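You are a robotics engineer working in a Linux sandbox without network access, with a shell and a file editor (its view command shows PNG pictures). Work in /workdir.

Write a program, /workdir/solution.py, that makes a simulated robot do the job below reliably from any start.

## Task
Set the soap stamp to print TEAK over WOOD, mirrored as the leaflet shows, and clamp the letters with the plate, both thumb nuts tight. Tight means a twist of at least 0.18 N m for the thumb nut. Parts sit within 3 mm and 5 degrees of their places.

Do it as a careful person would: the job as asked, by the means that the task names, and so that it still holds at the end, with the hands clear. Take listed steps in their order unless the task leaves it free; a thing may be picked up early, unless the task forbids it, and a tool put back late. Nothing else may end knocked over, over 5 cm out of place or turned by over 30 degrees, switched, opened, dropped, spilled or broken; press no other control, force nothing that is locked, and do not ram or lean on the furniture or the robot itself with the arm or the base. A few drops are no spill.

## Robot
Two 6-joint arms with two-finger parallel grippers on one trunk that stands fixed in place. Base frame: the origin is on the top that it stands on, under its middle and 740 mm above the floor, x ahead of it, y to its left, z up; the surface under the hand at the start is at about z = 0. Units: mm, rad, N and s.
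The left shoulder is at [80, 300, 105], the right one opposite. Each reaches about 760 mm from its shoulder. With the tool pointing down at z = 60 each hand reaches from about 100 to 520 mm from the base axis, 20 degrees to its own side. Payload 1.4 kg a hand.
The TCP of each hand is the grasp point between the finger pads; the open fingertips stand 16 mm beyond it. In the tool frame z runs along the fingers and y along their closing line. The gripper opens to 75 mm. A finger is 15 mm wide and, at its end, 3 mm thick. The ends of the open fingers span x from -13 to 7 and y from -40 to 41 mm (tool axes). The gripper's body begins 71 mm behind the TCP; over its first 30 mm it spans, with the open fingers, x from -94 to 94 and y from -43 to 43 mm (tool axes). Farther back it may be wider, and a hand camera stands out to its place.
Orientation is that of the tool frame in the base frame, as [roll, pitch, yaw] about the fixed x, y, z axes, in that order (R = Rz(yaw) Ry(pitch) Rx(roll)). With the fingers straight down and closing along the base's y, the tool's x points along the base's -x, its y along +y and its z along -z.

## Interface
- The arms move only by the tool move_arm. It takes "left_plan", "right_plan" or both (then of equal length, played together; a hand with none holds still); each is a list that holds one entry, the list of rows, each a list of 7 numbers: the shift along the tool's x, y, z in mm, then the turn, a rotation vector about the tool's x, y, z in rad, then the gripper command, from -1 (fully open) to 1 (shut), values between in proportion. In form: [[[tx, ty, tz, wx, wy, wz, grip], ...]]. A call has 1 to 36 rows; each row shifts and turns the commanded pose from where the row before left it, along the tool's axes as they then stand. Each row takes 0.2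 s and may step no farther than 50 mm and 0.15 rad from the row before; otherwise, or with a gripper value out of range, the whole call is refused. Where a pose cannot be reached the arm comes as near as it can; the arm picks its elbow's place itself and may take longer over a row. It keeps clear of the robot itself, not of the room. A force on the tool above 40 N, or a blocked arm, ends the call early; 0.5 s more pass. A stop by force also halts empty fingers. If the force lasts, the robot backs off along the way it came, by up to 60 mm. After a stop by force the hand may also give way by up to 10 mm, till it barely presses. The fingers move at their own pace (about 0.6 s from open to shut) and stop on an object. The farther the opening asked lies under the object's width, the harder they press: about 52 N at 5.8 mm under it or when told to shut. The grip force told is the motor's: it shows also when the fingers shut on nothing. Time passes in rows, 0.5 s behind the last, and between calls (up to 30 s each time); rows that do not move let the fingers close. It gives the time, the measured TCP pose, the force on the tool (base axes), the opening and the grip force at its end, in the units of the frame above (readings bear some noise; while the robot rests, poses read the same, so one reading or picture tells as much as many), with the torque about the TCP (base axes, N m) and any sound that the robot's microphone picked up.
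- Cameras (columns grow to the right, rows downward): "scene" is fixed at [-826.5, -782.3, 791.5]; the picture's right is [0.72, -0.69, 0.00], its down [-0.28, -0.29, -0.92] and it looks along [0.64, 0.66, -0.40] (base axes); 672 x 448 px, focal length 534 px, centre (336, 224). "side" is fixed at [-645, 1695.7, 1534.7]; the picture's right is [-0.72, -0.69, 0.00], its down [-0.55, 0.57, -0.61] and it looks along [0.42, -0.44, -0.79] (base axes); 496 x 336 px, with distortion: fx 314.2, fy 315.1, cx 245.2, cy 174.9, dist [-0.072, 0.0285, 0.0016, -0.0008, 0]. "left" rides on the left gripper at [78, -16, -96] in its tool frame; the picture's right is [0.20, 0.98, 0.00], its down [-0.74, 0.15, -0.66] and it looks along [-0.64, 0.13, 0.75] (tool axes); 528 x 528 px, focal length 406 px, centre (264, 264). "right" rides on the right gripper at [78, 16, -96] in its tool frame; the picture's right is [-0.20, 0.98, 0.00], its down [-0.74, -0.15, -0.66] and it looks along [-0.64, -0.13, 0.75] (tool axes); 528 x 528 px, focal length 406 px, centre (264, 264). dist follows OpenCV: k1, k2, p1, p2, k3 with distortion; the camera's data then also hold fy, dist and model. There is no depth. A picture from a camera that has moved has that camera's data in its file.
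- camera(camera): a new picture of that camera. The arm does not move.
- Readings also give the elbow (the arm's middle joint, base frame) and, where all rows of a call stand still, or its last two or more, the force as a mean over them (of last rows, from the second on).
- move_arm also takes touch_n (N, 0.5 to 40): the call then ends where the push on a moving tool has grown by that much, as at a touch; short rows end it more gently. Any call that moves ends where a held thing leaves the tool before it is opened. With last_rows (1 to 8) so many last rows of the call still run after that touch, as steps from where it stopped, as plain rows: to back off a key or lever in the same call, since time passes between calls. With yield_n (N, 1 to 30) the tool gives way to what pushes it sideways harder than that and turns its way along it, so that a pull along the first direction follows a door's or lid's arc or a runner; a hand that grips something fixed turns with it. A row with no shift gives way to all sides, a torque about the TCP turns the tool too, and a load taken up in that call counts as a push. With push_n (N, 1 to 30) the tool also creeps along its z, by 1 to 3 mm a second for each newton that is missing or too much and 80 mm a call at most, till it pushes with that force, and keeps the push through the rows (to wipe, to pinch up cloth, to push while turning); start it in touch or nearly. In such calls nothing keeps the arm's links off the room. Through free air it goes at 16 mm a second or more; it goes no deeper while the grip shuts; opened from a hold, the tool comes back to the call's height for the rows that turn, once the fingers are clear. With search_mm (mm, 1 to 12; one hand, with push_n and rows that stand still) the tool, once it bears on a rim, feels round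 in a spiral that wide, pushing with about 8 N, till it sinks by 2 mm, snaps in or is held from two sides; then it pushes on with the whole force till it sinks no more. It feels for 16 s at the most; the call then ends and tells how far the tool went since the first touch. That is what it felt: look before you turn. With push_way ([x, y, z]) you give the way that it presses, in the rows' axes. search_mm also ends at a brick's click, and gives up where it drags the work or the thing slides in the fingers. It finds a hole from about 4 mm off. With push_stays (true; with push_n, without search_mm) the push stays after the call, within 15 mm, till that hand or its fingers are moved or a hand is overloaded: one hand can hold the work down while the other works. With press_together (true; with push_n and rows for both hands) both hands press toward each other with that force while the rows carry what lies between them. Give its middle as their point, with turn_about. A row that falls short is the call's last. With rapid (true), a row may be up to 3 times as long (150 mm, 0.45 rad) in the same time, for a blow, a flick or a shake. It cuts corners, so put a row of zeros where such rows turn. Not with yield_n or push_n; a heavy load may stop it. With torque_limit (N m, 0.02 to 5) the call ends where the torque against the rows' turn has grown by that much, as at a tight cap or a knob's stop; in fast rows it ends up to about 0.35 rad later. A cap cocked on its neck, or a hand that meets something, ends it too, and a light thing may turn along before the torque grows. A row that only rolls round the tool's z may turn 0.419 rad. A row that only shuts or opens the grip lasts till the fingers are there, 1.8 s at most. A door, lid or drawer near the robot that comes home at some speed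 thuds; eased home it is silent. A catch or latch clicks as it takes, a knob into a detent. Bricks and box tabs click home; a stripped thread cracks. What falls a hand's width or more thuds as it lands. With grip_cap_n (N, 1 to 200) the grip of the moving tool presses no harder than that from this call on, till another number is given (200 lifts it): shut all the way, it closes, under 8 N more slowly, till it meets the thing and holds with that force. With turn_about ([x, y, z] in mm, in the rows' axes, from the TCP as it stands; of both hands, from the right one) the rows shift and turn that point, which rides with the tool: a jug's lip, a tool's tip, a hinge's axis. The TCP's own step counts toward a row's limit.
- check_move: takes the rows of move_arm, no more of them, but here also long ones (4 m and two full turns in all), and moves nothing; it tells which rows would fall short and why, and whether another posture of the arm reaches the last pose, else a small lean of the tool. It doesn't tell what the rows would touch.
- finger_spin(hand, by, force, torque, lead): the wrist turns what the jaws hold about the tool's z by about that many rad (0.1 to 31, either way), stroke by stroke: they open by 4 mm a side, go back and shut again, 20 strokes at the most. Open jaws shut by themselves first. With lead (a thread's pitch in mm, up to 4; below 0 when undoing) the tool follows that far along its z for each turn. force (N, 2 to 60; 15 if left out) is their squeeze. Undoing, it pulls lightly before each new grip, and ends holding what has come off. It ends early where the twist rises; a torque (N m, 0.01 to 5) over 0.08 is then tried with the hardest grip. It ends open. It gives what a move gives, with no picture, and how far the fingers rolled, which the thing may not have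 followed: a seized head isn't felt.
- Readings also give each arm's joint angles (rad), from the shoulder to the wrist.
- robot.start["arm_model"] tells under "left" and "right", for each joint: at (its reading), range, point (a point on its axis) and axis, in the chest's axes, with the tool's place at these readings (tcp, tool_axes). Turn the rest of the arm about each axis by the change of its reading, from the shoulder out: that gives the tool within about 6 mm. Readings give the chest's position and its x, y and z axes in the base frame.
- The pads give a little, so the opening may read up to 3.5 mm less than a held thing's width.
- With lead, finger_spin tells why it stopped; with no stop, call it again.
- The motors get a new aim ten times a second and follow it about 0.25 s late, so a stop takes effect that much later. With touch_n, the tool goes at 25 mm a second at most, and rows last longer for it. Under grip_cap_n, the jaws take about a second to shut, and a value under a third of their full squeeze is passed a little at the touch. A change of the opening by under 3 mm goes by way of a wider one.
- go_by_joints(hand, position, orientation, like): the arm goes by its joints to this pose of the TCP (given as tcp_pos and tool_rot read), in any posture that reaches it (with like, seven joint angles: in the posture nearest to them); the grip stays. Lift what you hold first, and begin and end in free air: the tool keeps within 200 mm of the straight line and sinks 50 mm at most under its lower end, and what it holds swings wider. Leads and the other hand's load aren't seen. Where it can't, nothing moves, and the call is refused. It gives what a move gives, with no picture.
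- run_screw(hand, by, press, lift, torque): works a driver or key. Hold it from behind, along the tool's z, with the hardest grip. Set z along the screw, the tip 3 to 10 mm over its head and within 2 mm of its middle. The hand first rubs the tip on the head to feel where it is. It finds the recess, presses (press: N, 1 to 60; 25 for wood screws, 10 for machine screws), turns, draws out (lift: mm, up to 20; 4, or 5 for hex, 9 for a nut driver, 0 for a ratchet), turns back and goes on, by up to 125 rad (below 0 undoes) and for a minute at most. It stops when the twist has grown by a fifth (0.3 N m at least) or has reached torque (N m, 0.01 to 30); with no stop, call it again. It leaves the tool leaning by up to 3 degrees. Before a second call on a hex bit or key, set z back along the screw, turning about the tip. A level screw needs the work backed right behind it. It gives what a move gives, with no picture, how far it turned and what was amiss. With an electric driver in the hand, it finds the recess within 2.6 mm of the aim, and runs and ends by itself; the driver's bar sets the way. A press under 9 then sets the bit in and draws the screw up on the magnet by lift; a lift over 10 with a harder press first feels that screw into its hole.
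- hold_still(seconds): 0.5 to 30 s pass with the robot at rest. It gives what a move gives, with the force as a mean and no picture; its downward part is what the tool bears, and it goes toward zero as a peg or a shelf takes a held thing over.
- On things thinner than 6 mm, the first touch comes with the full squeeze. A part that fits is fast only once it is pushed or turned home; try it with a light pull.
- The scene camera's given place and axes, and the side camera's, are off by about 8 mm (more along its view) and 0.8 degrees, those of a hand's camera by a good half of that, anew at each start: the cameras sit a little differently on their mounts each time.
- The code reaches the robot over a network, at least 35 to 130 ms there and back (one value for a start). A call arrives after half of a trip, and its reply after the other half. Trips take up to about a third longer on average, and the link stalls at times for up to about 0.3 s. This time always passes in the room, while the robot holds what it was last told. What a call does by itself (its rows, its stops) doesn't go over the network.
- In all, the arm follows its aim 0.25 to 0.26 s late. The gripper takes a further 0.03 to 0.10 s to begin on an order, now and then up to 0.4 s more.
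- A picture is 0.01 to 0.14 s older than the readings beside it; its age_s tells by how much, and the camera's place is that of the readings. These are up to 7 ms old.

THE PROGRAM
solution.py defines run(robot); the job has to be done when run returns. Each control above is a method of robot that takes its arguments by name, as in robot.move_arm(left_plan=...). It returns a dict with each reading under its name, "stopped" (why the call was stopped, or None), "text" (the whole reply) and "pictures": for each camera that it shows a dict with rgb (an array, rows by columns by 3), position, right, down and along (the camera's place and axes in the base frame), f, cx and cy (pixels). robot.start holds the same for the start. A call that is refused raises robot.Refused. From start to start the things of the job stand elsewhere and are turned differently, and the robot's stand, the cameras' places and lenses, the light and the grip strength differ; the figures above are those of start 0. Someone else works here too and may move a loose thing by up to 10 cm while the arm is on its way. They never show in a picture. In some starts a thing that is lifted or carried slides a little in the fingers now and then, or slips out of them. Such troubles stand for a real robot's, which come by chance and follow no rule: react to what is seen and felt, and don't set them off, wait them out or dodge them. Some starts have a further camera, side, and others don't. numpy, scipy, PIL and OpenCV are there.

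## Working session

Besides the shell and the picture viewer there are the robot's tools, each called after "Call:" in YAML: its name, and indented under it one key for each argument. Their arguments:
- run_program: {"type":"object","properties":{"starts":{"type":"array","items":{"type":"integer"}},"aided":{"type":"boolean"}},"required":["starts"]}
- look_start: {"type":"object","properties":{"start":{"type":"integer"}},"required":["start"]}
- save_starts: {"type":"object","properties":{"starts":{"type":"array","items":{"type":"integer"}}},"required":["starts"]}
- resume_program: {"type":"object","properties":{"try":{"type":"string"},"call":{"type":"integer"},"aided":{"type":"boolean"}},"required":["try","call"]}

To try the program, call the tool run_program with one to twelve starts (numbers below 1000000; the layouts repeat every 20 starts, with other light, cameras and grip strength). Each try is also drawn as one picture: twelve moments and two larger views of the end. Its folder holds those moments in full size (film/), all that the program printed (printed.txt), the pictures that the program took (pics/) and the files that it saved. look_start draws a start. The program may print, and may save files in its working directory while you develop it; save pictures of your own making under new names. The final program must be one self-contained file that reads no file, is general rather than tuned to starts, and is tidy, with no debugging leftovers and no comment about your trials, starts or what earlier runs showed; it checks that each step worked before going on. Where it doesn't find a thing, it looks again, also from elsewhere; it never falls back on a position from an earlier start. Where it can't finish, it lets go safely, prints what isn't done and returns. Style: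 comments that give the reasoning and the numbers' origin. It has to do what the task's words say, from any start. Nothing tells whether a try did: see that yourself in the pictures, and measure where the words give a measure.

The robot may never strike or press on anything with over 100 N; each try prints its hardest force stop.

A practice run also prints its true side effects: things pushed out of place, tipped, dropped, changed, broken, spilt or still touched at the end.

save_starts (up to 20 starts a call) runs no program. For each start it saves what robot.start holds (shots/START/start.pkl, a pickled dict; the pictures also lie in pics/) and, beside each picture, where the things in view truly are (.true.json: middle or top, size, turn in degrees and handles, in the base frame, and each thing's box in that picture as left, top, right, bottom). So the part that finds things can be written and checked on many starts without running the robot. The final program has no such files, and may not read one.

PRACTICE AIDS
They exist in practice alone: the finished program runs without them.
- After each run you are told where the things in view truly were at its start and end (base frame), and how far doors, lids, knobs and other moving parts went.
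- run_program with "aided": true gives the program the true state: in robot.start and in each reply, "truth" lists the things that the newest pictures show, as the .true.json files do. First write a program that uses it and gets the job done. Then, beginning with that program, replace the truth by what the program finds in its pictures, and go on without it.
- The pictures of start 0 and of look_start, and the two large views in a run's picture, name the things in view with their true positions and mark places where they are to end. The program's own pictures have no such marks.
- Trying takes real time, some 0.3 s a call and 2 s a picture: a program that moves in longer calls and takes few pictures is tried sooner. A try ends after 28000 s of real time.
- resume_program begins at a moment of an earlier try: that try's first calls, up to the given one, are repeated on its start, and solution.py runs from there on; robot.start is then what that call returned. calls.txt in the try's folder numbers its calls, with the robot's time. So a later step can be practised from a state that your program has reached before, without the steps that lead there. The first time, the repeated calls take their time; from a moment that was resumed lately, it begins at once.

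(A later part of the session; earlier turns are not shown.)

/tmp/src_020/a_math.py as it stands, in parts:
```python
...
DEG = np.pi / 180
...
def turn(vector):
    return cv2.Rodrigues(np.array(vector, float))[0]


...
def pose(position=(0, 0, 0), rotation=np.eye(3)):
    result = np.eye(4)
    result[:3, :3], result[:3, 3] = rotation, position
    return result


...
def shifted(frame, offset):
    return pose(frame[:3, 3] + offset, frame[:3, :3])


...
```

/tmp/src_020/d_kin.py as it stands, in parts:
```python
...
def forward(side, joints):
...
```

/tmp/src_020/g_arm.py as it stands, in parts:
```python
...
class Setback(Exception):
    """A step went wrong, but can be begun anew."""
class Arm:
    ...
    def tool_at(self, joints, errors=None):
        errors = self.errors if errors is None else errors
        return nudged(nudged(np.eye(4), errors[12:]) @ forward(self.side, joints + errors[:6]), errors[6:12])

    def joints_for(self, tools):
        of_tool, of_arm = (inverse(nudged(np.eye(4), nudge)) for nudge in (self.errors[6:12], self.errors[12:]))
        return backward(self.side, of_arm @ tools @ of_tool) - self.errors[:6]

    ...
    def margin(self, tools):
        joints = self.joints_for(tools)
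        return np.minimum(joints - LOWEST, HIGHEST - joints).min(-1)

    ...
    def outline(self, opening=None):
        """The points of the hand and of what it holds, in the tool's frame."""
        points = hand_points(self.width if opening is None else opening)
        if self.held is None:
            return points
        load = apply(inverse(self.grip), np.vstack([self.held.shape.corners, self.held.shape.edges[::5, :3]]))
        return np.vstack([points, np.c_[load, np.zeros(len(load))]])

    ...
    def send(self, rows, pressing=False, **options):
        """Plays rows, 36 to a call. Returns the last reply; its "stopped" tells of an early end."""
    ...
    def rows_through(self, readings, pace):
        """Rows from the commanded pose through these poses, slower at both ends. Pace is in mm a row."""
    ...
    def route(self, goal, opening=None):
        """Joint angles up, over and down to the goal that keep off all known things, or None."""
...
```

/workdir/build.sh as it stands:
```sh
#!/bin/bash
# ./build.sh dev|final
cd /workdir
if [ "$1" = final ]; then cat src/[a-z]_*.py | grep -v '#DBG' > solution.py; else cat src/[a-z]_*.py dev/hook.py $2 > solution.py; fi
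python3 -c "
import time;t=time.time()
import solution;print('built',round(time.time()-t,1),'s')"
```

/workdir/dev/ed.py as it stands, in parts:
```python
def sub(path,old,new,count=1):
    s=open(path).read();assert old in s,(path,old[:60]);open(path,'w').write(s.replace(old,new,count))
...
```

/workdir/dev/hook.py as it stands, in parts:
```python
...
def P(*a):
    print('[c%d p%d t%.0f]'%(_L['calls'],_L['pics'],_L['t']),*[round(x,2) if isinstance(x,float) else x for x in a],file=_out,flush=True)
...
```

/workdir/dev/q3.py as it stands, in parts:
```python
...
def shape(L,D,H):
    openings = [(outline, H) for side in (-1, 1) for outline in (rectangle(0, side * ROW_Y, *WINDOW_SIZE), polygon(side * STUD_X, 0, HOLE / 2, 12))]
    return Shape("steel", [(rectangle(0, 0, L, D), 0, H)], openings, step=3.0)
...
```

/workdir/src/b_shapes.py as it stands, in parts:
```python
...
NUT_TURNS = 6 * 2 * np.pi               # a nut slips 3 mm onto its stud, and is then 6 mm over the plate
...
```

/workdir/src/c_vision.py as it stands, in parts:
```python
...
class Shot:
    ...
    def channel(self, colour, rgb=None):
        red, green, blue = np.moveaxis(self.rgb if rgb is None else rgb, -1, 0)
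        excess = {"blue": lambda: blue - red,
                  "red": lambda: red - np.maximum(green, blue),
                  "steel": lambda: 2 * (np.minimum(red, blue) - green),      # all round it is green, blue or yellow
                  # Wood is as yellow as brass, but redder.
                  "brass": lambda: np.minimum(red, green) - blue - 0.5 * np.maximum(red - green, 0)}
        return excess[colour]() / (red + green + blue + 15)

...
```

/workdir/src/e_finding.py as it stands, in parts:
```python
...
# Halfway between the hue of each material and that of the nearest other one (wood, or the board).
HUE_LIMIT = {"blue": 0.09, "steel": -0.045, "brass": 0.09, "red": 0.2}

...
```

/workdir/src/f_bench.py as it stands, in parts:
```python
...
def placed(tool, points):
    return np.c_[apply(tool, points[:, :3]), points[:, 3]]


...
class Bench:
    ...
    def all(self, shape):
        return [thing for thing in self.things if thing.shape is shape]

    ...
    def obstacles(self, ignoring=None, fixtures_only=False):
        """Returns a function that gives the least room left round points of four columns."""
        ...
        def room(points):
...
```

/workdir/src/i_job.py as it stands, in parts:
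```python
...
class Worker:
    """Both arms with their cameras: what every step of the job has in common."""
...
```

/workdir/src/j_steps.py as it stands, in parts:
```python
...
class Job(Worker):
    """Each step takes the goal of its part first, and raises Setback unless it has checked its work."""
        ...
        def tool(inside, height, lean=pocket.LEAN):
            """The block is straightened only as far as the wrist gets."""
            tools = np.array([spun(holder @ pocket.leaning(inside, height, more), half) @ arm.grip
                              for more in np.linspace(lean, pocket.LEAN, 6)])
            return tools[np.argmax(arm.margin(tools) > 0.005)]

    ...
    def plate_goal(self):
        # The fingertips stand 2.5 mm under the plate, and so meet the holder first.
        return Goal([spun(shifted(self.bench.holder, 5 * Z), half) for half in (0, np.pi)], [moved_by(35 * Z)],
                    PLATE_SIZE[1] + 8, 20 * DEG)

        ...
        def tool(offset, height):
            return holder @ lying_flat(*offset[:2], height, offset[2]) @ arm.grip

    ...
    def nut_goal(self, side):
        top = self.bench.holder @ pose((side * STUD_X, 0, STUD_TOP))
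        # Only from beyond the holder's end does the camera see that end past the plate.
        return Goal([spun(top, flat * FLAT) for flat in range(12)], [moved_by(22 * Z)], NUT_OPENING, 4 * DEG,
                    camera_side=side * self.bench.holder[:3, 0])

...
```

View /workdir/pics/m.png

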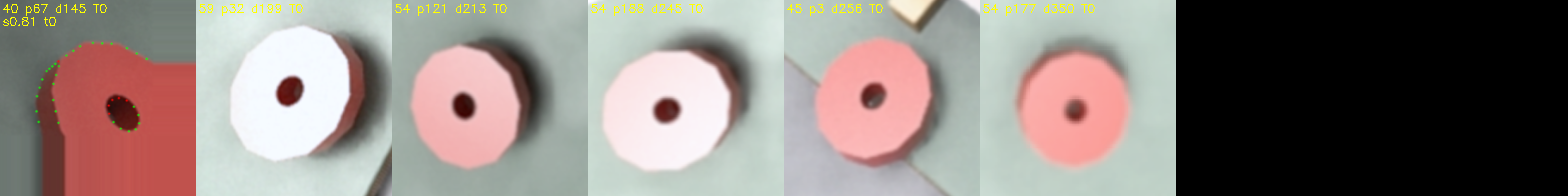

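```bash
cd /workdir && python3 dev/vb.py build '020_*' '019_*' '018_*' && python3 dev/v2.py 2 N | tail -3 && python3 - <<'EOF'
exec(open('/workdir/dev/ed.py').read())
sub('/workdir/src/c_vision.py','''"red": lambda: red - np.maximum(green, blue),''','''"red": lambda: red - np.maximum(green, blue) - 0.7 * np.maximum(green - blue, 0),      # wood is orange''')
sub('/workdir/src/e_finding.py','"red": 0.2}','"red": 0.11}')
EOF
python3 dev/v2.py 2 N | tail -3
```

```text
nut 137 missed 4 tilt>8 0 tilt>30 0
ghost 0 missed 0 tilt>8 0 tilt>30 0
cpu 0.1952391021970802Traceback (most recent call last):
  File "/workdir/dev/vb.py", line 45, in <module>
    C=sum([cases(p) for p in sys.argv[2:]],[]);pickle.dump(C,open('/tmp/vb.pkl','wb'));print(len(C),sum(len(k['truth']) for k in C))
           ~~~~~^^^
  File "/workdir/dev/vb.py", line 9, in cases
    h=[t for t in M[-1]['truth'] if t['name']=='type holder']
                  ~^^^^
IndexError: list index out of range
```

View /workdir/pics/m.png

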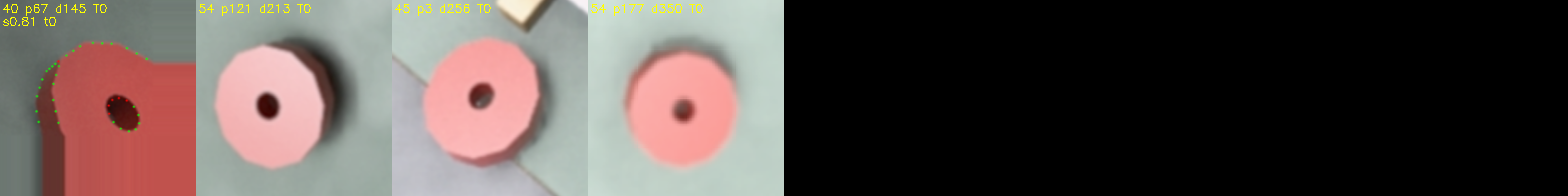

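```bash
cd /workdir && python3 dev/vb.py build '020_*' '019_*'; python3 dev/v2.py 2 N | tail -3; python3 - <<'EOF'
exec(open('/workdir/dev/ed.py').read())
sub('/workdir/src/c_vision.py','''"red": lambda: red - np.maximum(green, blue),''','''"red": lambda: red - np.maximum(green, blue) - 0.7 * np.maximum(green - blue, 0),      # wood is orange''')
sub('/workdir/src/e_finding.py','"red": 0.2}','"red": 0.11}')
EOF
python3 dev/v2.py 2 N | tail -3; python3 dev/v1.py | tail -1; python3 dev/v2.py 2 N >/dev/null
```

```text
3168 8858
nut 250 missed 5 tilt>8 2 tilt>30 1
ghost 0 missed 0 tilt>8 0 tilt>30 0
cpu 0.19506940542000026
nut 250 missed 1 tilt>8 1 tilt>30 0
ghost 0 missed 0 tilt>8 0 tilt>30 0
cpu 0.21820382904400032
nuts 193 share pct [0.82 0.83 0.9  0.94] ov [0. 0. 0. 0.] <.7: 0 yaw>8: 0 yaw>45 0 tilt [0.   0.   1.13] dz [-1.26 -0.7   0.12  1.06  2.3 ]
```

View /workdir/pics/m.png

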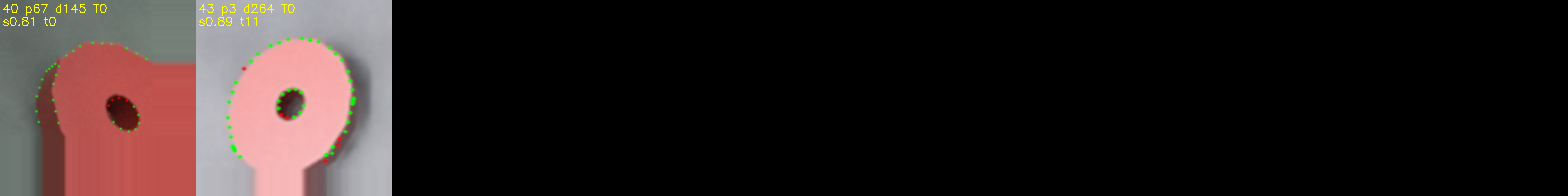

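```bash
cd /workdir && cat > dev/x_drop.py <<'EOF'

# ---- dev only: lets parts fall in mid-carry to exercise the recovery ----
SKIP_LETTERS=True;DROPS={'red':3,'steel':1,'brass':0}
_rng=np.random.default_rng(int(time.time()*1000+os.getpid())%2**31)
_go=Worker.go
def _go2(s,arm,tool):
    c=arm.held and arm.held.shape.colour
    if c and DROPS[c]>0 and not arm.dropped:
        way=arm.route(tool)
        if way:
            DROPS[c]-=1;n=max(2,int(len(way)*_rng.uniform(.15,.95)))
            arm.send(arm.rows_through([forward(arm.side,j) for j in way[:n]],30))
            if c=='red' and DROPS[c]<2:
                for k in range(60):
                    t=shifted(arm.tool,(150-arm.tool[2,3])*Z)@pose(rotation=turn(_rng.choice([-1,1])*_rng.uniform(50,110-k)*DEG*Y))
                    js=np.linspace(arm.joints_for(shifted(arm.tool,(150-arm.tool[2,3])*Z)),arm.joints_for(t),15);room=s.bench.obstacles()
                    if arm.margin(t)>.05 and all(room(placed(arm.tool_at(j),arm.outline()))>10 for j in js):
                        arm.send(arm.rows_through([forward(arm.side,j) for j in js],30));break
            P('FORCED DROP',c,arm.tool[:3,3].round(),arm.tool[:3,2].round(2))
            o=float(np.clip(1-(arm.width+10)/37.5,-1,1))
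            arm.send([[0]*6+[o]]);arm.send([[0]*6+[1.]])
            raise Setback('forced drop')
    return _go(s,arm,tool)
Worker.go=_go2
if SKIP_LETTERS:
    def _steps(self):
        yield "plate", self.set_plate, self.plate_goal()
        for side in (-1, 1):
            yield "thumb nut", self.set_nut, self.nut_goal(side), side
    Job.steps=_steps
    NUT_TURNS+=2*np.pi
EOF
./build.sh dev dev/x_drop.py
```

```text
built 0.7 s
```

Call:
run_program:
  starts: [60,61,62,63,64,65,66,67,68,70,75,78]
  aided: true

```text
start 60: the program ran to its end; ended at 257 s after 123 calls; force stops 0; side effects: none; picture: runs/021_start60/film.png
truly, at the start (base frame, mm): letter t block middle [346.0, -278.0, 26.0], turned 33.0 degrees; letter e block middle [165.0, 0.0, 9.0], turned -94.0 degrees; letter a block middle [421.0, -383.0, 26.0], turned -78.0 degrees; letter k block middle [336.0, -57.0, 26.0], turned -48.0 degrees; letter w block middle [264.0, 120.0, 26.0], turned 81.0 degrees; letter o block middle [235.0, -161.0, 26.0], turned 84.0 degrees; letter o block middle [452.0, 311.0, 26.0], turned 144.0 degrees; letter d block middle [307.0, -222.0, 26.0], turned 122.0 degrees; keeper plate middle [282.0, -30.0, 22.0], turned -90.0 degrees; thumb nut middle [345.0, 149.0, 17.0], turned -12.0 degrees; thumb nut middle [291.0, -264.0, 17.0], turned -5.0 degrees; letter n block middle [452.0, -305.0, 26.0], turned -90.0 degrees; letter i block middle [387.0, 245.0, 26.0], turned 90.0 degrees; letter l block middle [452.0, 190.0, 26.0], turned -90.0 degrees; type holder middle [397.0, -30.0, 24.0], turned -90.0 degrees; stamp board middle [367.0, -30.0, 10.0], turned -90.0 degrees
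truly, at the end (base frame, mm): letter t block middle [346.0, -278.0, 26.0], turned 33.0 degrees; letter e block middle [165.0, 0.0, 9.0], turned -94.0 degrees; letter a block middle [421.0, -383.0, 26.0], turned -78.0 degrees; letter k block middle [336.0, -57.0, 26.0], turned -48.0 degrees; letter w block middle [264.0, 120.0, 26.0], turned 81.0 degrees; letter o block middle [235.0, -161.0, 26.0], turned 84.0 degrees; letter o block middle [452.0, 311.0, 26.0], turned 145.0 degrees; letter d block middle [307.0, -222.0, 26.0], turned 123.0 degrees; keeper plate middle [367.0, -27.0, 37.0], turned -90.0 degrees; thumb nut middle [345.0, 149.0, 17.0], turned -12.0 degrees; thumb nut middle [291.0, -264.0, 17.0], turned -5.0 degrees; letter i block middle [387.0, 245.0, 26.0], turned 90.0 degrees; letter n block middle [452.0, -305.0, 26.0], turned -90.0 degrees; letter l block middle [452.0, 190.0, 26.0], turned -90.0 degrees; stamp board middle [367.0, -30.0, 10.0], turned -90.0 degrees
Stopped, as the fingers did not close on it. Not done: letter T, letter E, letter A, letter K, letter W, letter O, letter O, letter D, plate, thumb nut, thumb nut.

start 61: the program ran to its end; ended at 248 s after 135 calls; force stops 0; side effects: none; picture: runs/021_start61/film.png
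truly, at the start (base frame, mm): letter t block middle [356.0, -193.0, 26.0], turned 103.0 degrees; letter e block middle [295.0, 322.0, 26.0], turned -4.0 degrees; letter a block middle [263.0, -164.0, 26.0], turned -3.0 degrees; letter k block middle [465.0, 237.0, 26.0], turned 164.0 degrees; letter w block middle [258.0, 265.0, 26.0], turned -19.0 degrees; letter o block middle [611.0, -193.0, 17.0], turned 101.0 degrees; letter o block middle [247.0, 190.0, 26.0], turned -82.0 degrees; letter d block middle [511.0, -143.0, 26.0], turned 102.0 degrees; keeper plate middle [282.0, 70.0, 22.0], turned -90.0 degrees; thumb nut middle [344.0, 302.0, 17.0], turned -29.0 degrees; thumb nut middle [426.0, -294.0, 17.0], turned 138.0 degrees; letter i block middle [387.0, 345.0, 26.0], turned 90.0 degrees; letter l block middle [452.0, 290.0, 26.0], turned -90.0 degrees; letter n block middle [452.0, -205.0, 26.0], turned -90.0 degrees; type holder middle [397.0, 70.0, 24.0], turned -90.0 degrees; stamp board middle [367.0, 70.0, 10.0], turned -90.0 degrees
truly, at the end (base frame, mm): letter t block middle [356.0, -193.0, 26.0], turned 103.0 degrees; letter e block middle [295.0, 322.0, 26.0], turned -4.0 degrees; letter a block middle [263.0, -164.0, 26.0], turned -3.0 degrees; letter k block middle [465.0, 237.0, 26.0], turned 164.0 degrees; letter w block middle [258.0, 265.0, 26.0], turned -19.0 degrees; letter o block middle [611.0, -193.0, 17.0], turned 101.0 degrees; letter o block middle [247.0, 190.0, 26.0], turned -82.0 degrees; letter d block middle [511.0, -143.0, 26.0], turned 102.0 degrees; keeper plate middle [398.0, 70.0, 28.0], turned -90.0 degrees; thumb nut middle [370.0, 242.0, 17.0], turned 170.0 degrees; thumb nut middle [332.0, -1.0, 17.0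], turned 61.0 degrees; letter i block middle [387.0, 345.0, 26.0], turned 90.0 degrees; letter l block middle [452.0, 290.0, 26.0], turned -90.0 degrees; slat middle [147.0, -715.0, 9.0], turned -92.0 degrees; stamp board middle [367.0, 70.0, 10.0], turned -90.0 degrees; type holder middle [397.0, 70.0, 24.0], turned -90.0 degrees
Stopped, as there is no free spot to set a part down. Not done: letter T, letter E, letter A, letter K, letter W, letter O, letter O, letter D, thumb nut, thumb nut.

start 62: the program ran to its end; ended at 1089 s after 477 calls; force stops 0; side effects: none; picture: runs/021_start62/film.png
truly, at the start (base frame, mm): letter t block middle [461.0, -146.0, 26.0], turned 44.0 degrees; letter e block middle [558.0, 252.0, 8.0], turned -179.0 degrees; letter a block middle [410.0, -375.0, 26.0], turned -125.0 degrees; letter k block middle [498.0, 174.0, 26.0], turned 134.0 degrees; letter w block middle [494.0, 114.0, 26.0], turned 174.0 degrees; letter o block middle [280.0, -339.0, 26.0], turned 86.0 degrees; letter o block middle [202.0, -52.0, 17.0], turned -130.0 degrees; letter d block middle [185.0, -133.0, 17.0], turned 130.0 degrees; keeper plate middle [282.0, -80.0, 22.0], turned -90.0 degrees; thumb nut middle [457.0, 292.0, 17.0], turned 3.0 degrees; thumb nut middle [322.0, -388.0, 17.0], turned 45.0 degrees; letter n block middle [452.0, -355.0, 26.0], turned -90.0 degrees; letter i block middle [387.0, 195.0, 26.0], turned 90.0 degrees; letter l block middle [452.0, 140.0, 26.0], turned -90.0 degrees; type holder middle [397.0, -80.0, 24.0], turned -90.0 degrees; stamp board middle [367.0, -80.0, 10.0], turned -90.0 degrees
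truly, at the end (base frame, mm): letter t block middle [461.0, -146.0, 26.0], turned 44.0 degrees; letter e block middle [558.0, 252.0, 8.0], turned -179.0 degrees; letter a block middle [410.0, -375.0, 26.0], turned -125.0 degrees; letter o block middle [280.0, -339.0, 26.0], turned 86.0 degrees; letter o block middle [202.0, -52.0, 17.0], turned -130.0 degrees; letter d block middle [185.0, -133.0, 17.0], turned 130.0 degrees; keeper plate middle [396.0, -80.0, 27.0], turned -90.0 degrees; thumb nut middle [397.0, -154.0, 38.0], turned -152.0 degrees; letter n block middle [452.0, -355.0, 26.0], turned -90.0 degrees; letter i block middle [387.0, 195.0, 26.0], turned 90.0 degrees; letter l block middle [452.0, 140.0, 26.0], turned -90.0 degrees; stamp board middle [367.0, -80.0, 10.0], turned -90.0 degrees; type holder middle [397.0, -80.0, 24.0], turned -90.0 degrees

start 63: the program ran to its end; ended at 962 s after 445 calls; force stops 0; side effects: none; picture: runs/021_start63/film.png
truly, at the start (base frame, mm): letter t block middle [347.0, -255.0, 26.0], turned 160.0 degrees; letter e block middle [205.0, 91.0, 17.0], turned -33.0 degrees; letter a block middle [502.0, 5.0, 26.0], turned -171.0 degrees; letter k block middle [343.0, 227.0, 26.0], turned -103.0 degrees; letter w block middle [462.0, 327.0, 26.0], turned -147.0 degrees; letter o block middle [230.0, -214.0, 26.0], turned -59.0 degrees; letter o block middle [181.0, 47.0, 9.0], turned -100.0 degrees; letter d block middle [291.0, -313.0, 26.0], turned -126.0 degrees; keeper plate middle [282.0, -30.0, 22.0], turned -90.0 degrees; thumb nut middle [205.0, -155.0, 10.0], turned 39.0 degrees; thumb nut middle [149.0, -99.0, 8.0], turned -89.0 degrees; letter n block middle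 [452.0, -305.0, 26.0], turned -90.0 degrees; letter i block middle [387.0, 245.0, 26.0], turned 90.0 degrees; letter l block middle [452.0, 190.0, 26.0], turned -90.0 degrees; type holder middle [397.0, -30.0, 24.0], turned -90.0 degrees; stamp board middle [367.0, -30.0, 10.0], turned -90.0 degrees
truly, at the end (base frame, mm): letter t block middle [347.0, -255.0, 26.0], turned 160.0 degrees; letter e block middle [205.0, 91.0, 17.0], turned -33.0 degrees; letter a block middle [502.0, 5.0, 26.0], turned -171.0 degrees; letter k block middle [343.0, 227.0, 26.0], turned -103.0 degrees; letter w block middle [462.0, 327.0, 26.0], turned -147.0 degrees; letter o block middle [230.0, -214.0, 26.0], turned -59.0 degrees; letter o block middle [181.0, 47.0, 9.0], turned -100.0 degrees; letter d block middle [291.0, -313.0, 26.0], turned -126.0 degrees; keeper plate middle [397.0, -31.0, 27.0], turned -90.0 degrees; thumb nut middle [398.0, 43.0, 38.0], turned 179.0 degrees; thumb nut middle [397.0, -105.0, 38.0], turned 59.0 degrees; letter i block middle [387.0, 245.0, 26.0], turned 90.0 degrees; letter l block middle [452.0, 190.0, 26.0], turned -90.0 degrees; stamp board middle [367.0, -30.0, 10.0], turned -90.0 degrees

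start 64: the program ran to its end; ended at 1130 s after 548 calls; force stops 0; side effects: none; picture: runs/021_start64/film.png
truly, at the start (base frame, mm): letter t block middle [289.0, -167.0, 26.0], turned 76.0 degrees; letter e block middle [225.0, 29.0, 26.0], turned -62.0 degrees; letter a block middle [363.0, -283.0, 26.0], turned -49.0 degrees; letter k block middle [347.0, 290.0, 26.0], turned -56.0 degrees; letter w block middle [477.0, 425.0, 26.0], turned -52.0 degrees; letter o block middle [459.0, 29.0, 26.0], turned -93.0 degrees; letter o block middle [493.0, -13.0, 26.0], turned 37.0 degrees; letter d block middle [413.0, -227.0, 26.0], turned -170.0 degrees; keeper plate middle [282.0, 70.0, 22.0], turned -90.0 degrees; thumb nut middle [294.0, 287.0, 17.0], turned 36.0 degrees; thumb nut middle [470.0, 162.0, 17.0], turned -9.0 degrees; letter i block middle [387.0, 345.0, 26.0], turned 90.0 degrees; letter l block middle [452.0, 290.0, 26.0], turned -90.0 degrees; letter n block middle [452.0, -205.0, 26.0], turned -90.0 degrees; type holder middle [397.0, 70.0, 24.0], turned -90.0 degrees; stamp board middle [367.0, 70.0, 10.0], turned -90.0 degrees
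truly, at the end (base frame, mm): letter t block middle [289.0, -167.0, 26.0], turned 76.0 degrees; letter e block middle [225.0, 29.0, 26.0], turned -62.0 degrees; letter a block middle [363.0, -283.0, 26.0], turned -49.0 degrees; letter k block middle [347.0, 290.0, 26.0], turned -56.0 degrees; letter w block middle [477.0, 425.0, 26.0], turned -52.0 degrees; letter o block middle [459.0, 29.0, 26.0], turned -93.0 degrees; letter o block middle [493.0, -13.0, 26.0], turned 37.0 degrees; letter d block middle [413.0, -227.0, 26.0], turned -170.0 degrees; keeper plate middle [398.0, 70.0, 27.0], turned -91.0 degrees; thumb nut middle [398.0, 143.0, 38.0], turned -1.0 degrees; thumb nut middle [396.0, -5.0, 38.0], turned -33.0 degrees; letter i block middle [387.0, 345.0, 26.0], turned 90.0 degrees; letter l block middle [452.0, 290.0, 26.0], turned -90.0 degrees; slat middle [147.0, -715.0, 9.0], turned -92.0 degrees; letter n block middle [452.0, -205.0, 26.0], turned -90.0 degrees; stamp board middle [367.0, 70.0, 10.0], turned -90.0 degrees

start 65: the program ran to its end; ended at 933 s after 479 calls; force stops 0; side effects: none; picture: runs/021_start65/film.png
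truly, at the start (base frame, mm): letter t block middle [252.0, -217.0, 26.0], turned 147.0 degrees; letter e block middle [199.0, 218.0, 26.0], turned -5.0 degrees; letter a block middle [460.0, -260.0, 26.0], turned 25.0 degrees; letter k block middle [448.0, 45.0, 26.0], turned -60.0 degrees; letter w block middle [311.0, 286.0, 26.0], turned 45.0 degrees; letter o block middle [369.0, -251.0, 26.0], turned 122.0 degrees; letter o block middle [175.0, 51.0, 26.0], turned -61.0 degrees; letter d block middle [319.0, -356.0, 26.0], turned 161.0 degrees; keeper plate middle [232.0, -30.0, 22.0], turned -90.0 degrees; thumb nut middle [172.0, -96.0, 17.0], turned 96.0 degrees; thumb nut middle [422.0, -21.0, 17.0], turned 123.0 degrees; letter n block middle [402.0, -305.0, 26.0], turned -90.0 degrees; letter i block middle [337.0, 245.0, 26.0], turned 90.0 degrees; letter l block middle [402.0, 190.0, 26.0], turned -90.0 degrees; type holder middle [347.0, -30.0, 24.0], turned -90.0 degrees; stamp board middle [317.0, -30.0, 10.0], turned -90.0 degrees
truly, at the end (base frame, mm): letter t block middle [252.0, -217.0, 26.0], turned 147.0 degrees; letter e block middle [199.0, 218.0, 26.0], turned -6.0 degrees; letter a block middle [460.0, -260.0, 26.0], turned 25.0 degrees; letter k block middle [448.0, 45.0, 26.0], turned -60.0 degrees; letter w block middle [311.0, 286.0, 26.0], turned 45.0 degrees; letter o block middle [369.0, -251.0, 26.0], turned 122.0 degrees; letter o block middle [175.0, 51.0, 26.0], turned -61.0 degrees; letter d block middle [319.0, -356.0, 26.0], turned 161.0 degrees; keeper plate middle [347.0, -30.0, 27.0], turned -91.0 degrees; thumb nut middle [346.0, -105.0, 38.0], turned 119.0 degrees; thumb nut middle [348.0, 43.0, 38.0], turned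 29.0 degrees; letter i block middle [337.0, 245.0, 26.0], turned 90.0 degrees; letter n block middle [402.0, -305.0, 26.0], turned -90.0 degrees; letter l block middle [402.0, 190.0, 26.0], turned -90.0 degrees; stamp board middle [317.0, -30.0, 10.0], turned -90.0 degrees; type holder middle [347.0, -31.0, 24.0], turned -91.0 degrees

start 66: the program ran to its end; ended at 711 s after 289 calls; force stops 0; side effects: none; picture: runs/021_start66/film.png
truly, at the start (base frame, mm): letter t block middle [474.0, -37.0, 26.0], turned -168.0 degrees; letter e block middle [248.0, 202.0, 26.0], turned 8.0 degrees; letter a block middle [460.0, 133.0, 26.0], turned 12.0 degrees; letter k block middle [226.0, 141.0, 26.0], turned 20.0 degrees; letter w block middle [156.0, -80.0, 17.0], turned 175.0 degrees; letter o block middle [495.0, -301.0, 26.0], turned 160.0 degrees; letter o block middle [273.0, 93.0, 26.0], turned 49.0 degrees; letter d block middle [477.0, -133.0, 26.0], turned 126.0 degrees; keeper plate middle [282.0, -30.0, 22.0], turned -90.0 degrees; thumb nut middle [504.0, 319.0, 17.0], turned 63.0 degrees; thumb nut middle [285.0, -178.0, 17.0], turned -41.0 degrees; letter n block middle [452.0, -305.0, 26.0], turned -90.0 degrees; letter i block middle [387.0, 245.0, 26.0], turned 90.0 degrees; letter l block middle [452.0, 190.0, 26.0], turned -90.0 degrees; type holder middle [397.0, -30.0, 24.0], turned -90.0 degrees; stamp board middle [367.0, -30.0, 10.0], turned -90.0 degrees
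truly, at the end (base frame, mm): letter t block middle [474.0, -37.0, 26.0], turned -168.0 degrees; letter e block middle [248.0, 202.0, 26.0], turned 8.0 degrees; letter a block middle [460.0, 133.0, 26.0], turned 12.0 degrees; letter k block middle [226.0, 141.0, 26.0], turned 20.0 degrees; letter w block middle [156.0, -80.0, 17.0], turned 175.0 degrees; letter o block middle [495.0, -301.0, 26.0], turned 160.0 degrees; letter o block middle [273.0, 93.0, 26.0], turned 49.0 degrees; letter d block middle [477.0, -133.0, 26.0], turned 126.0 degrees; keeper plate middle [398.0, -31.0, 27.0], turned -91.0 degrees; thumb nut middle [398.0, 43.0, 38.0], turned 132.0 degrees; thumb nut middle [397.0, -105.0, 38.0], turned -60.0 degrees; letter i block middle [387.0, 245.0, 26.0], turned 90.0 degrees; letter n block middle [452.0, -305.0, 26.0], turned -90.0 degrees; letter l block middle [452.0, 190.0, 26.0], turned -90.0 degrees; stamp board middle [367.0, -30.0, 10.0], turned -90.0 degrees; slat middle [147.0, -815.0, 9.0], turned -92.0 degrees

start 67: the program ran to its end; ended at 331 s after 156 calls; force stops 0; side effects: none; picture: runs/021_start67/film.png
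truly, at the start (base frame, mm): letter t block middle [373.0, -207.0, 26.0], turned 142.0 degrees; letter e block middle [439.0, 183.0, 26.0], turned 99.0 degrees; letter a block middle [414.0, -137.0, 26.0], turned -109.0 degrees; letter k block middle [448.0, -10.0, 26.0], turned -155.0 degrees; letter w block middle [294.0, 282.0, 26.0], turned 153.0 degrees; letter o block middle [273.0, -261.0, 26.0], turned -71.0 degrees; letter o block middle [286.0, 134.0, 26.0], turned -162.0 degrees; letter d block middle [363.0, -348.0, 26.0], turned 5.0 degrees; keeper plate middle [232.0, 20.0, 22.0], turned -90.0 degrees; thumb nut middle [216.0, 237.0, 17.0], turned -59.0 degrees; thumb nut middle [312.0, -341.0, 17.0], turned 53.0 degrees; letter n block middle [402.0, -255.0, 26.0], turned -90.0 degrees; letter l block middle [402.0, 240.0, 26.0], turned -90.0 degrees; letter i block middle [337.0, 295.0, 26.0], turned 90.0 degrees; type holder middle [347.0, 20.0, 24.0], turned -90.0 degrees; stamp board middle [317.0, 20.0, 10.0], turned -90.0 degrees
truly, at the end (base frame, mm): letter t block middle [373.0, -207.0, 26.0], turned 142.0 degrees; letter e block middle [439.0, 183.0, 26.0], turned 99.0 degrees; letter a block middle [414.0, -137.0, 26.0], turned -109.0 degrees; letter k block middle [448.0, -10.0, 26.0], turned -155.0 degrees; letter w block middle [294.0, 282.0, 26.0], turned 154.0 degrees; letter o block middle [273.0, -261.0, 26.0], turned -71.0 degrees; letter o block middle [286.0, 134.0, 26.0], turned -162.0 degrees; letter d block middle [363.0, -348.0, 26.0], turned 5.0 degrees; keeper plate middle [300.0, 26.0, 23.0], turned -90.0 degrees; thumb nut middle [216.0, 237.0, 17.0], turned -59.0 degrees; thumb nut middle [312.0, -341.0,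 17.0], turned 53.0 degrees; letter i block middle [337.0, 295.0, 26.0], turned 90.0 degrees; letter n block middle [402.0, -255.0, 26.0], turned -90.0 degrees; letter l block middle [402.0, 240.0, 26.0], turned -90.0 degrees; stamp board middle [317.0, 20.0, 10.0], turned -90.0 degrees; type holder middle [347.0, 20.0, 24.0], turned -90.0 degrees
Stopped, as the fingers did not close on it. Not done: letter T, letter E, letter A, letter K, letter W, letter O, letter O, letter D, plate, thumb nut, thumb nut.

start 68: the program ran to its end; ended at 283 s after 152 calls; force stops 0; side effects: st nut1 on the floor; picture: runs/021_start68/film.png
truly, at the start (base frame, mm): letter t block middle [171.0, -108.0, 17.0], turned 163.0 degrees; letter e block middle [485.0, 149.0, 26.0], turned -131.0 degrees; letter a block middle [338.0, -277.0, 26.0], turned 50.0 degrees; letter k block middle [459.0, -34.0, 26.0], turned -125.0 degrees; letter w block middle [654.0, 206.0, 17.0], turned 108.0 degrees; letter o block middle [338.0, -345.0, 26.0], turned 124.0 degrees; letter o block middle [265.0, 100.0, 26.0], turned 167.0 degrees; letter d block middle [356.0, -195.0, 26.0], turned 81.0 degrees; keeper plate middle [282.0, -30.0, 22.0], turned -90.0 degrees; thumb nut middle [435.0, 284.0, 17.0], turned 142.0 degrees; thumb nut middle [206.0, -169.0, 11.0], turned 112.0 degrees; letter n block middle [452.0, -305.0, 26.0], turned -90.0 degrees; letter i block middle [387.0, 245.0, 26.0], turned 90.0 degrees; letter l block middle [452.0, 190.0, 26.0], turned -90.0 degrees; type holder middle [397.0, -30.0, 24.0], turned -90.0 degrees; stamp board middle [367.0, -30.0, 10.0], turned -90.0 degrees
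truly, at the end (base frame, mm): letter t block middle [171.0, -108.0, 17.0], turned 163.0 degrees; letter e block middle [485.0, 149.0, 26.0], turned -131.0 degrees; letter a block middle [338.0, -277.0, 26.0], turned 50.0 degrees; letter k block middle [459.0, -34.0, 26.0], turned -125.0 degrees; letter o block middle [338.0, -345.0, 26.0], turned 124.0 degrees; letter o block middle [265.0, 100.0, 26.0], turned 167.0 degrees; letter d block middle [356.0, -195.0, 26.0], turned 81.0 degrees; keeper plate middle [398.0, -30.0, 28.0], turned -90.0 degrees; thumb nut middle [408.0, 109.0, 17.0], turned -87.0 degrees; thumb nut middle [-1311.0, 6.0, -726.0], turned 32.0 degrees; letter i block middle [387.0, 245.0, 26.0], turned 90.0 degrees; letter n block middle [452.0, -305.0, 26.0], turned -90.0 degrees; letter l block middle [452.0, 190.0, 26.0], turned -90.0 degrees; slat middle [147.0, -815.0, 9.0], turned -92.0 degrees; stamp board middle [367.0, -30.0, 10.0], turned -90.0 degrees
Stopped, as there is no free spot to set a part down. Not done: letter T, letter E, letter A, letter K, letter W, letter O, letter O, letter D, thumb nut, thumb nut.

start 70: the program ran to its end; ended at 1110 s after 545 calls; force stops 0; side effects: none; picture: runs/021_start70/film.png
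truly, at the start (base frame, mm): letter t block middle [364.0, -248.0, 26.0], turned 38.0 degrees; letter e block middle [249.0, -175.0, 17.0], turned 15.0 degrees; letter a block middle [450.0, -266.0, 26.0], turned -59.0 degrees; letter k block middle [190.0, 63.0, 26.0], turned -107.0 degrees; letter w block middle [202.0, 124.0, 26.0], turned -106.0 degrees; letter o block middle [555.0, -310.0, 26.0], turned -96.0 degrees; letter o block middle [405.0, 219.0, 17.0], turned -89.0 degrees; letter d block middle [476.0, 13.0, 26.0], turned 80.0 degrees; keeper plate middle [362.0, -175.0, 22.0], turned -45.0 degrees; thumb nut middle [222.0, -55.0, 17.0], turned 159.0 degrees; thumb nut middle [405.0, -308.0, 17.0], turned -33.0 degrees; stamp board middle [422.0, -115.0, 10.0], turned -45.0 degrees; letter l block middle [327.0, 100.0, 26.0], turned -45.0 degrees; type holder middle [443.0, -94.0, 24.0], turned -45.0 degrees; letter i block middle [242.0, 93.0, 26.0], turned 135.0 degrees; letter n block middle [677.0, -250.0, 26.0], turned -45.0 degrees
truly, at the end (base frame, mm): letter t block middle [364.0, -248.0, 26.0], turned 38.0 degrees; letter e block middle [249.0, -175.0, 17.0], turned 15.0 degrees; letter a block middle [449.0, -266.0, 26.0], turned -59.0 degrees; letter o block middle [555.0, -310.0, 26.0], turned -96.0 degrees; letter o block middle [405.0, 219.0, 17.0], turned -89.0 degrees; letter d block middle [476.0, 14.0, 26.0], turned 80.0 degrees; keeper plate middle [443.0, -94.0, 27.0], turned 134.0 degrees; thumb nut middle [495.0, -147.0, 38.0], turned 163.0 degrees; thumb nut middle [392.0, -41.0, 38.0], turned -135.0 degrees; door lever middle [114.0, 766.0, 281.0], turned to -0.0 degrees (shut 0.0, open 40.0); letter l block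 middle [326.0, 101.0, 26.0], turned -45.0 degrees; stamp board middle [422.0, -115.0, 10.0], turned -45.0 degrees; type holder middle [443.0, -94.0, 24.0], turned -46.0 degrees
truly, parts that move: door lever turns from 0 (shut) to 40 (open) degrees: -0 at the start, -0 to -0 on the way, -0 at the end

start 75: the program ran to its end; ended at 742 s after 299 calls; force stops 0; side effects: none; picture: runs/021_start75/film.png
truly, at the start (base frame, mm): letter t block middle [491.0, -86.0, 26.0], turned -127.0 degrees; letter e block middle [359.0, 282.0, 26.0], turned -137.0 degrees; letter a block middle [289.0, -221.0, 26.0], turned 119.0 degrees; letter k block middle [529.0, 307.0, 17.0], turned -24.0 degrees; letter w block middle [459.0, 65.0, 26.0], turned 103.0 degrees; letter o block middle [502.0, -325.0, 26.0], turned -110.0 degrees; letter o block middle [274.0, 171.0, 26.0], turned -118.0 degrees; letter d block middle [378.0, -350.0, 26.0], turned 62.0 degrees; keeper plate middle [282.0, -30.0, 22.0], turned -90.0 degrees; thumb nut middle [491.0, 218.0, 17.0], turned 6.0 degrees; thumb nut middle [209.0, -18.0, 12.0], turned 24.0 degrees; letter i block middle [387.0, 245.0, 26.0], turned 90.0 degrees; letter n block middle [452.0, -305.0, 26.0], turned -90.0 degrees; letter l block middle [452.0, 190.0, 26.0], turned -90.0 degrees; type holder middle [397.0, -30.0, 24.0], turned -90.0 degrees; stamp board middle [367.0, -30.0, 10.0], turned -90.0 degrees
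truly, at the end (base frame, mm): letter t block middle [491.0, -86.0, 26.0], turned -127.0 degrees; letter e block middle [359.0, 282.0, 26.0], turned -137.0 degrees; letter a block middle [289.0, -221.0, 26.0], turned 119.0 degrees; letter k block middle [529.0, 307.0, 17.0], turned -24.0 degrees; letter w block middle [459.0, 65.0, 26.0], turned 103.0 degrees; letter o block middle [502.0, -325.0, 26.0], turned -110.0 degrees; letter o block middle [274.0, 171.0, 26.0], turned -118.0 degrees; letter d block middle [378.0, -350.0, 26.0], turned 62.0 degrees; keeper plate middle [396.0, -31.0, 27.0], turned -91.0 degrees; thumb nut middle [398.0, 44.0, 38.0], turned 177.0 degrees; thumb nut middle [396.0, -104.0, 38.0], turned 179.0 degrees; letter i block middle [387.0, 245.0, 26.0], turned 90.0 degrees; letter n block middle [452.0, -305.0, 26.0], turned -90.0 degrees; letter l block middle [452.0, 190.0, 26.0], turned -90.0 degrees; stamp board middle [367.0, -30.0, 10.0], turned -90.0 degrees; slat middle [147.0, -815.0, 9.0], turned -92.0 degrees

start 78: the program ran to its end; ended at 1133 s after 562 calls; force stops 0; side effects: none; picture: runs/021_start78/film.png
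truly, at the start (base frame, mm): letter t block middle [195.0, -145.0, 8.0], turned 162.0 degrees; letter e block middle [510.0, 340.0, 26.0], turned -101.0 degrees; letter a block middle [461.0, -96.0, 26.0], turned -65.0 degrees; letter k block middle [242.0, 257.0, 26.0], turned 84.0 degrees; letter w block middle [490.0, 247.0, 26.0], turned -60.0 degrees; letter o block middle [322.0, -192.0, 26.0], turned -101.0 degrees; letter o block middle [186.0, 27.0, 17.0], turned 43.0 degrees; letter d block middle [531.0, -183.0, 17.0], turned 163.0 degrees; keeper plate middle [282.0, 70.0, 22.0], turned -90.0 degrees; thumb nut middle [221.0, -72.0, 17.0], turned 52.0 degrees; thumb nut middle [357.0, -248.0, 17.0], turned -175.0 degrees; letter i block middle [387.0, 345.0, 26.0], turned 90.0 degrees; letter l block middle [452.0, 290.0, 26.0], turned -90.0 degrees; letter n block middle [452.0, -205.0, 26.0], turned -90.0 degrees; type holder middle [397.0, 70.0, 24.0], turned -90.0 degrees; stamp board middle [367.0, 70.0, 10.0], turned -90.0 degrees
truly, at the end (base frame, mm): letter t block middle [195.0, -145.0, 8.0], turned 162.0 degrees; letter e block middle [510.0, 340.0, 26.0], turned -101.0 degrees; letter a block middle [461.0, -96.0, 26.0], turned -65.0 degrees; letter k block middle [242.0, 257.0, 26.0], turned 84.0 degrees; letter o block middle [322.0, -192.0, 26.0], turned -101.0 degrees; letter o block middle [186.0, 27.0, 17.0], turned 43.0 degrees; letter d block middle [531.0, -183.0, 17.0], turned 163.0 degrees; keeper plate middle [396.0, 69.0, 27.0], turned -91.0 degrees; thumb nut middle [398.0, 143.0, 38.0], turned 59.0 degrees; thumb nut middle [396.0, -5.0, 38.0], turned -5.0 degrees; letter i block middle [387.0, 345.0, 26.0], turned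 90.0 degrees; letter l block middle [452.0, 290.0, 26.0], turned -90.0 degrees; slat middle [147.0, -715.0, 9.0], turned -92.0 degrees; letter n block middle [452.0, -205.0, 26.0], turned -90.0 degrees; stamp board middle [367.0, 70.0, 10.0], turned -90.0 degrees; type holder middle [397.0, 69.0, 24.0], turned -90.0 degrees
```

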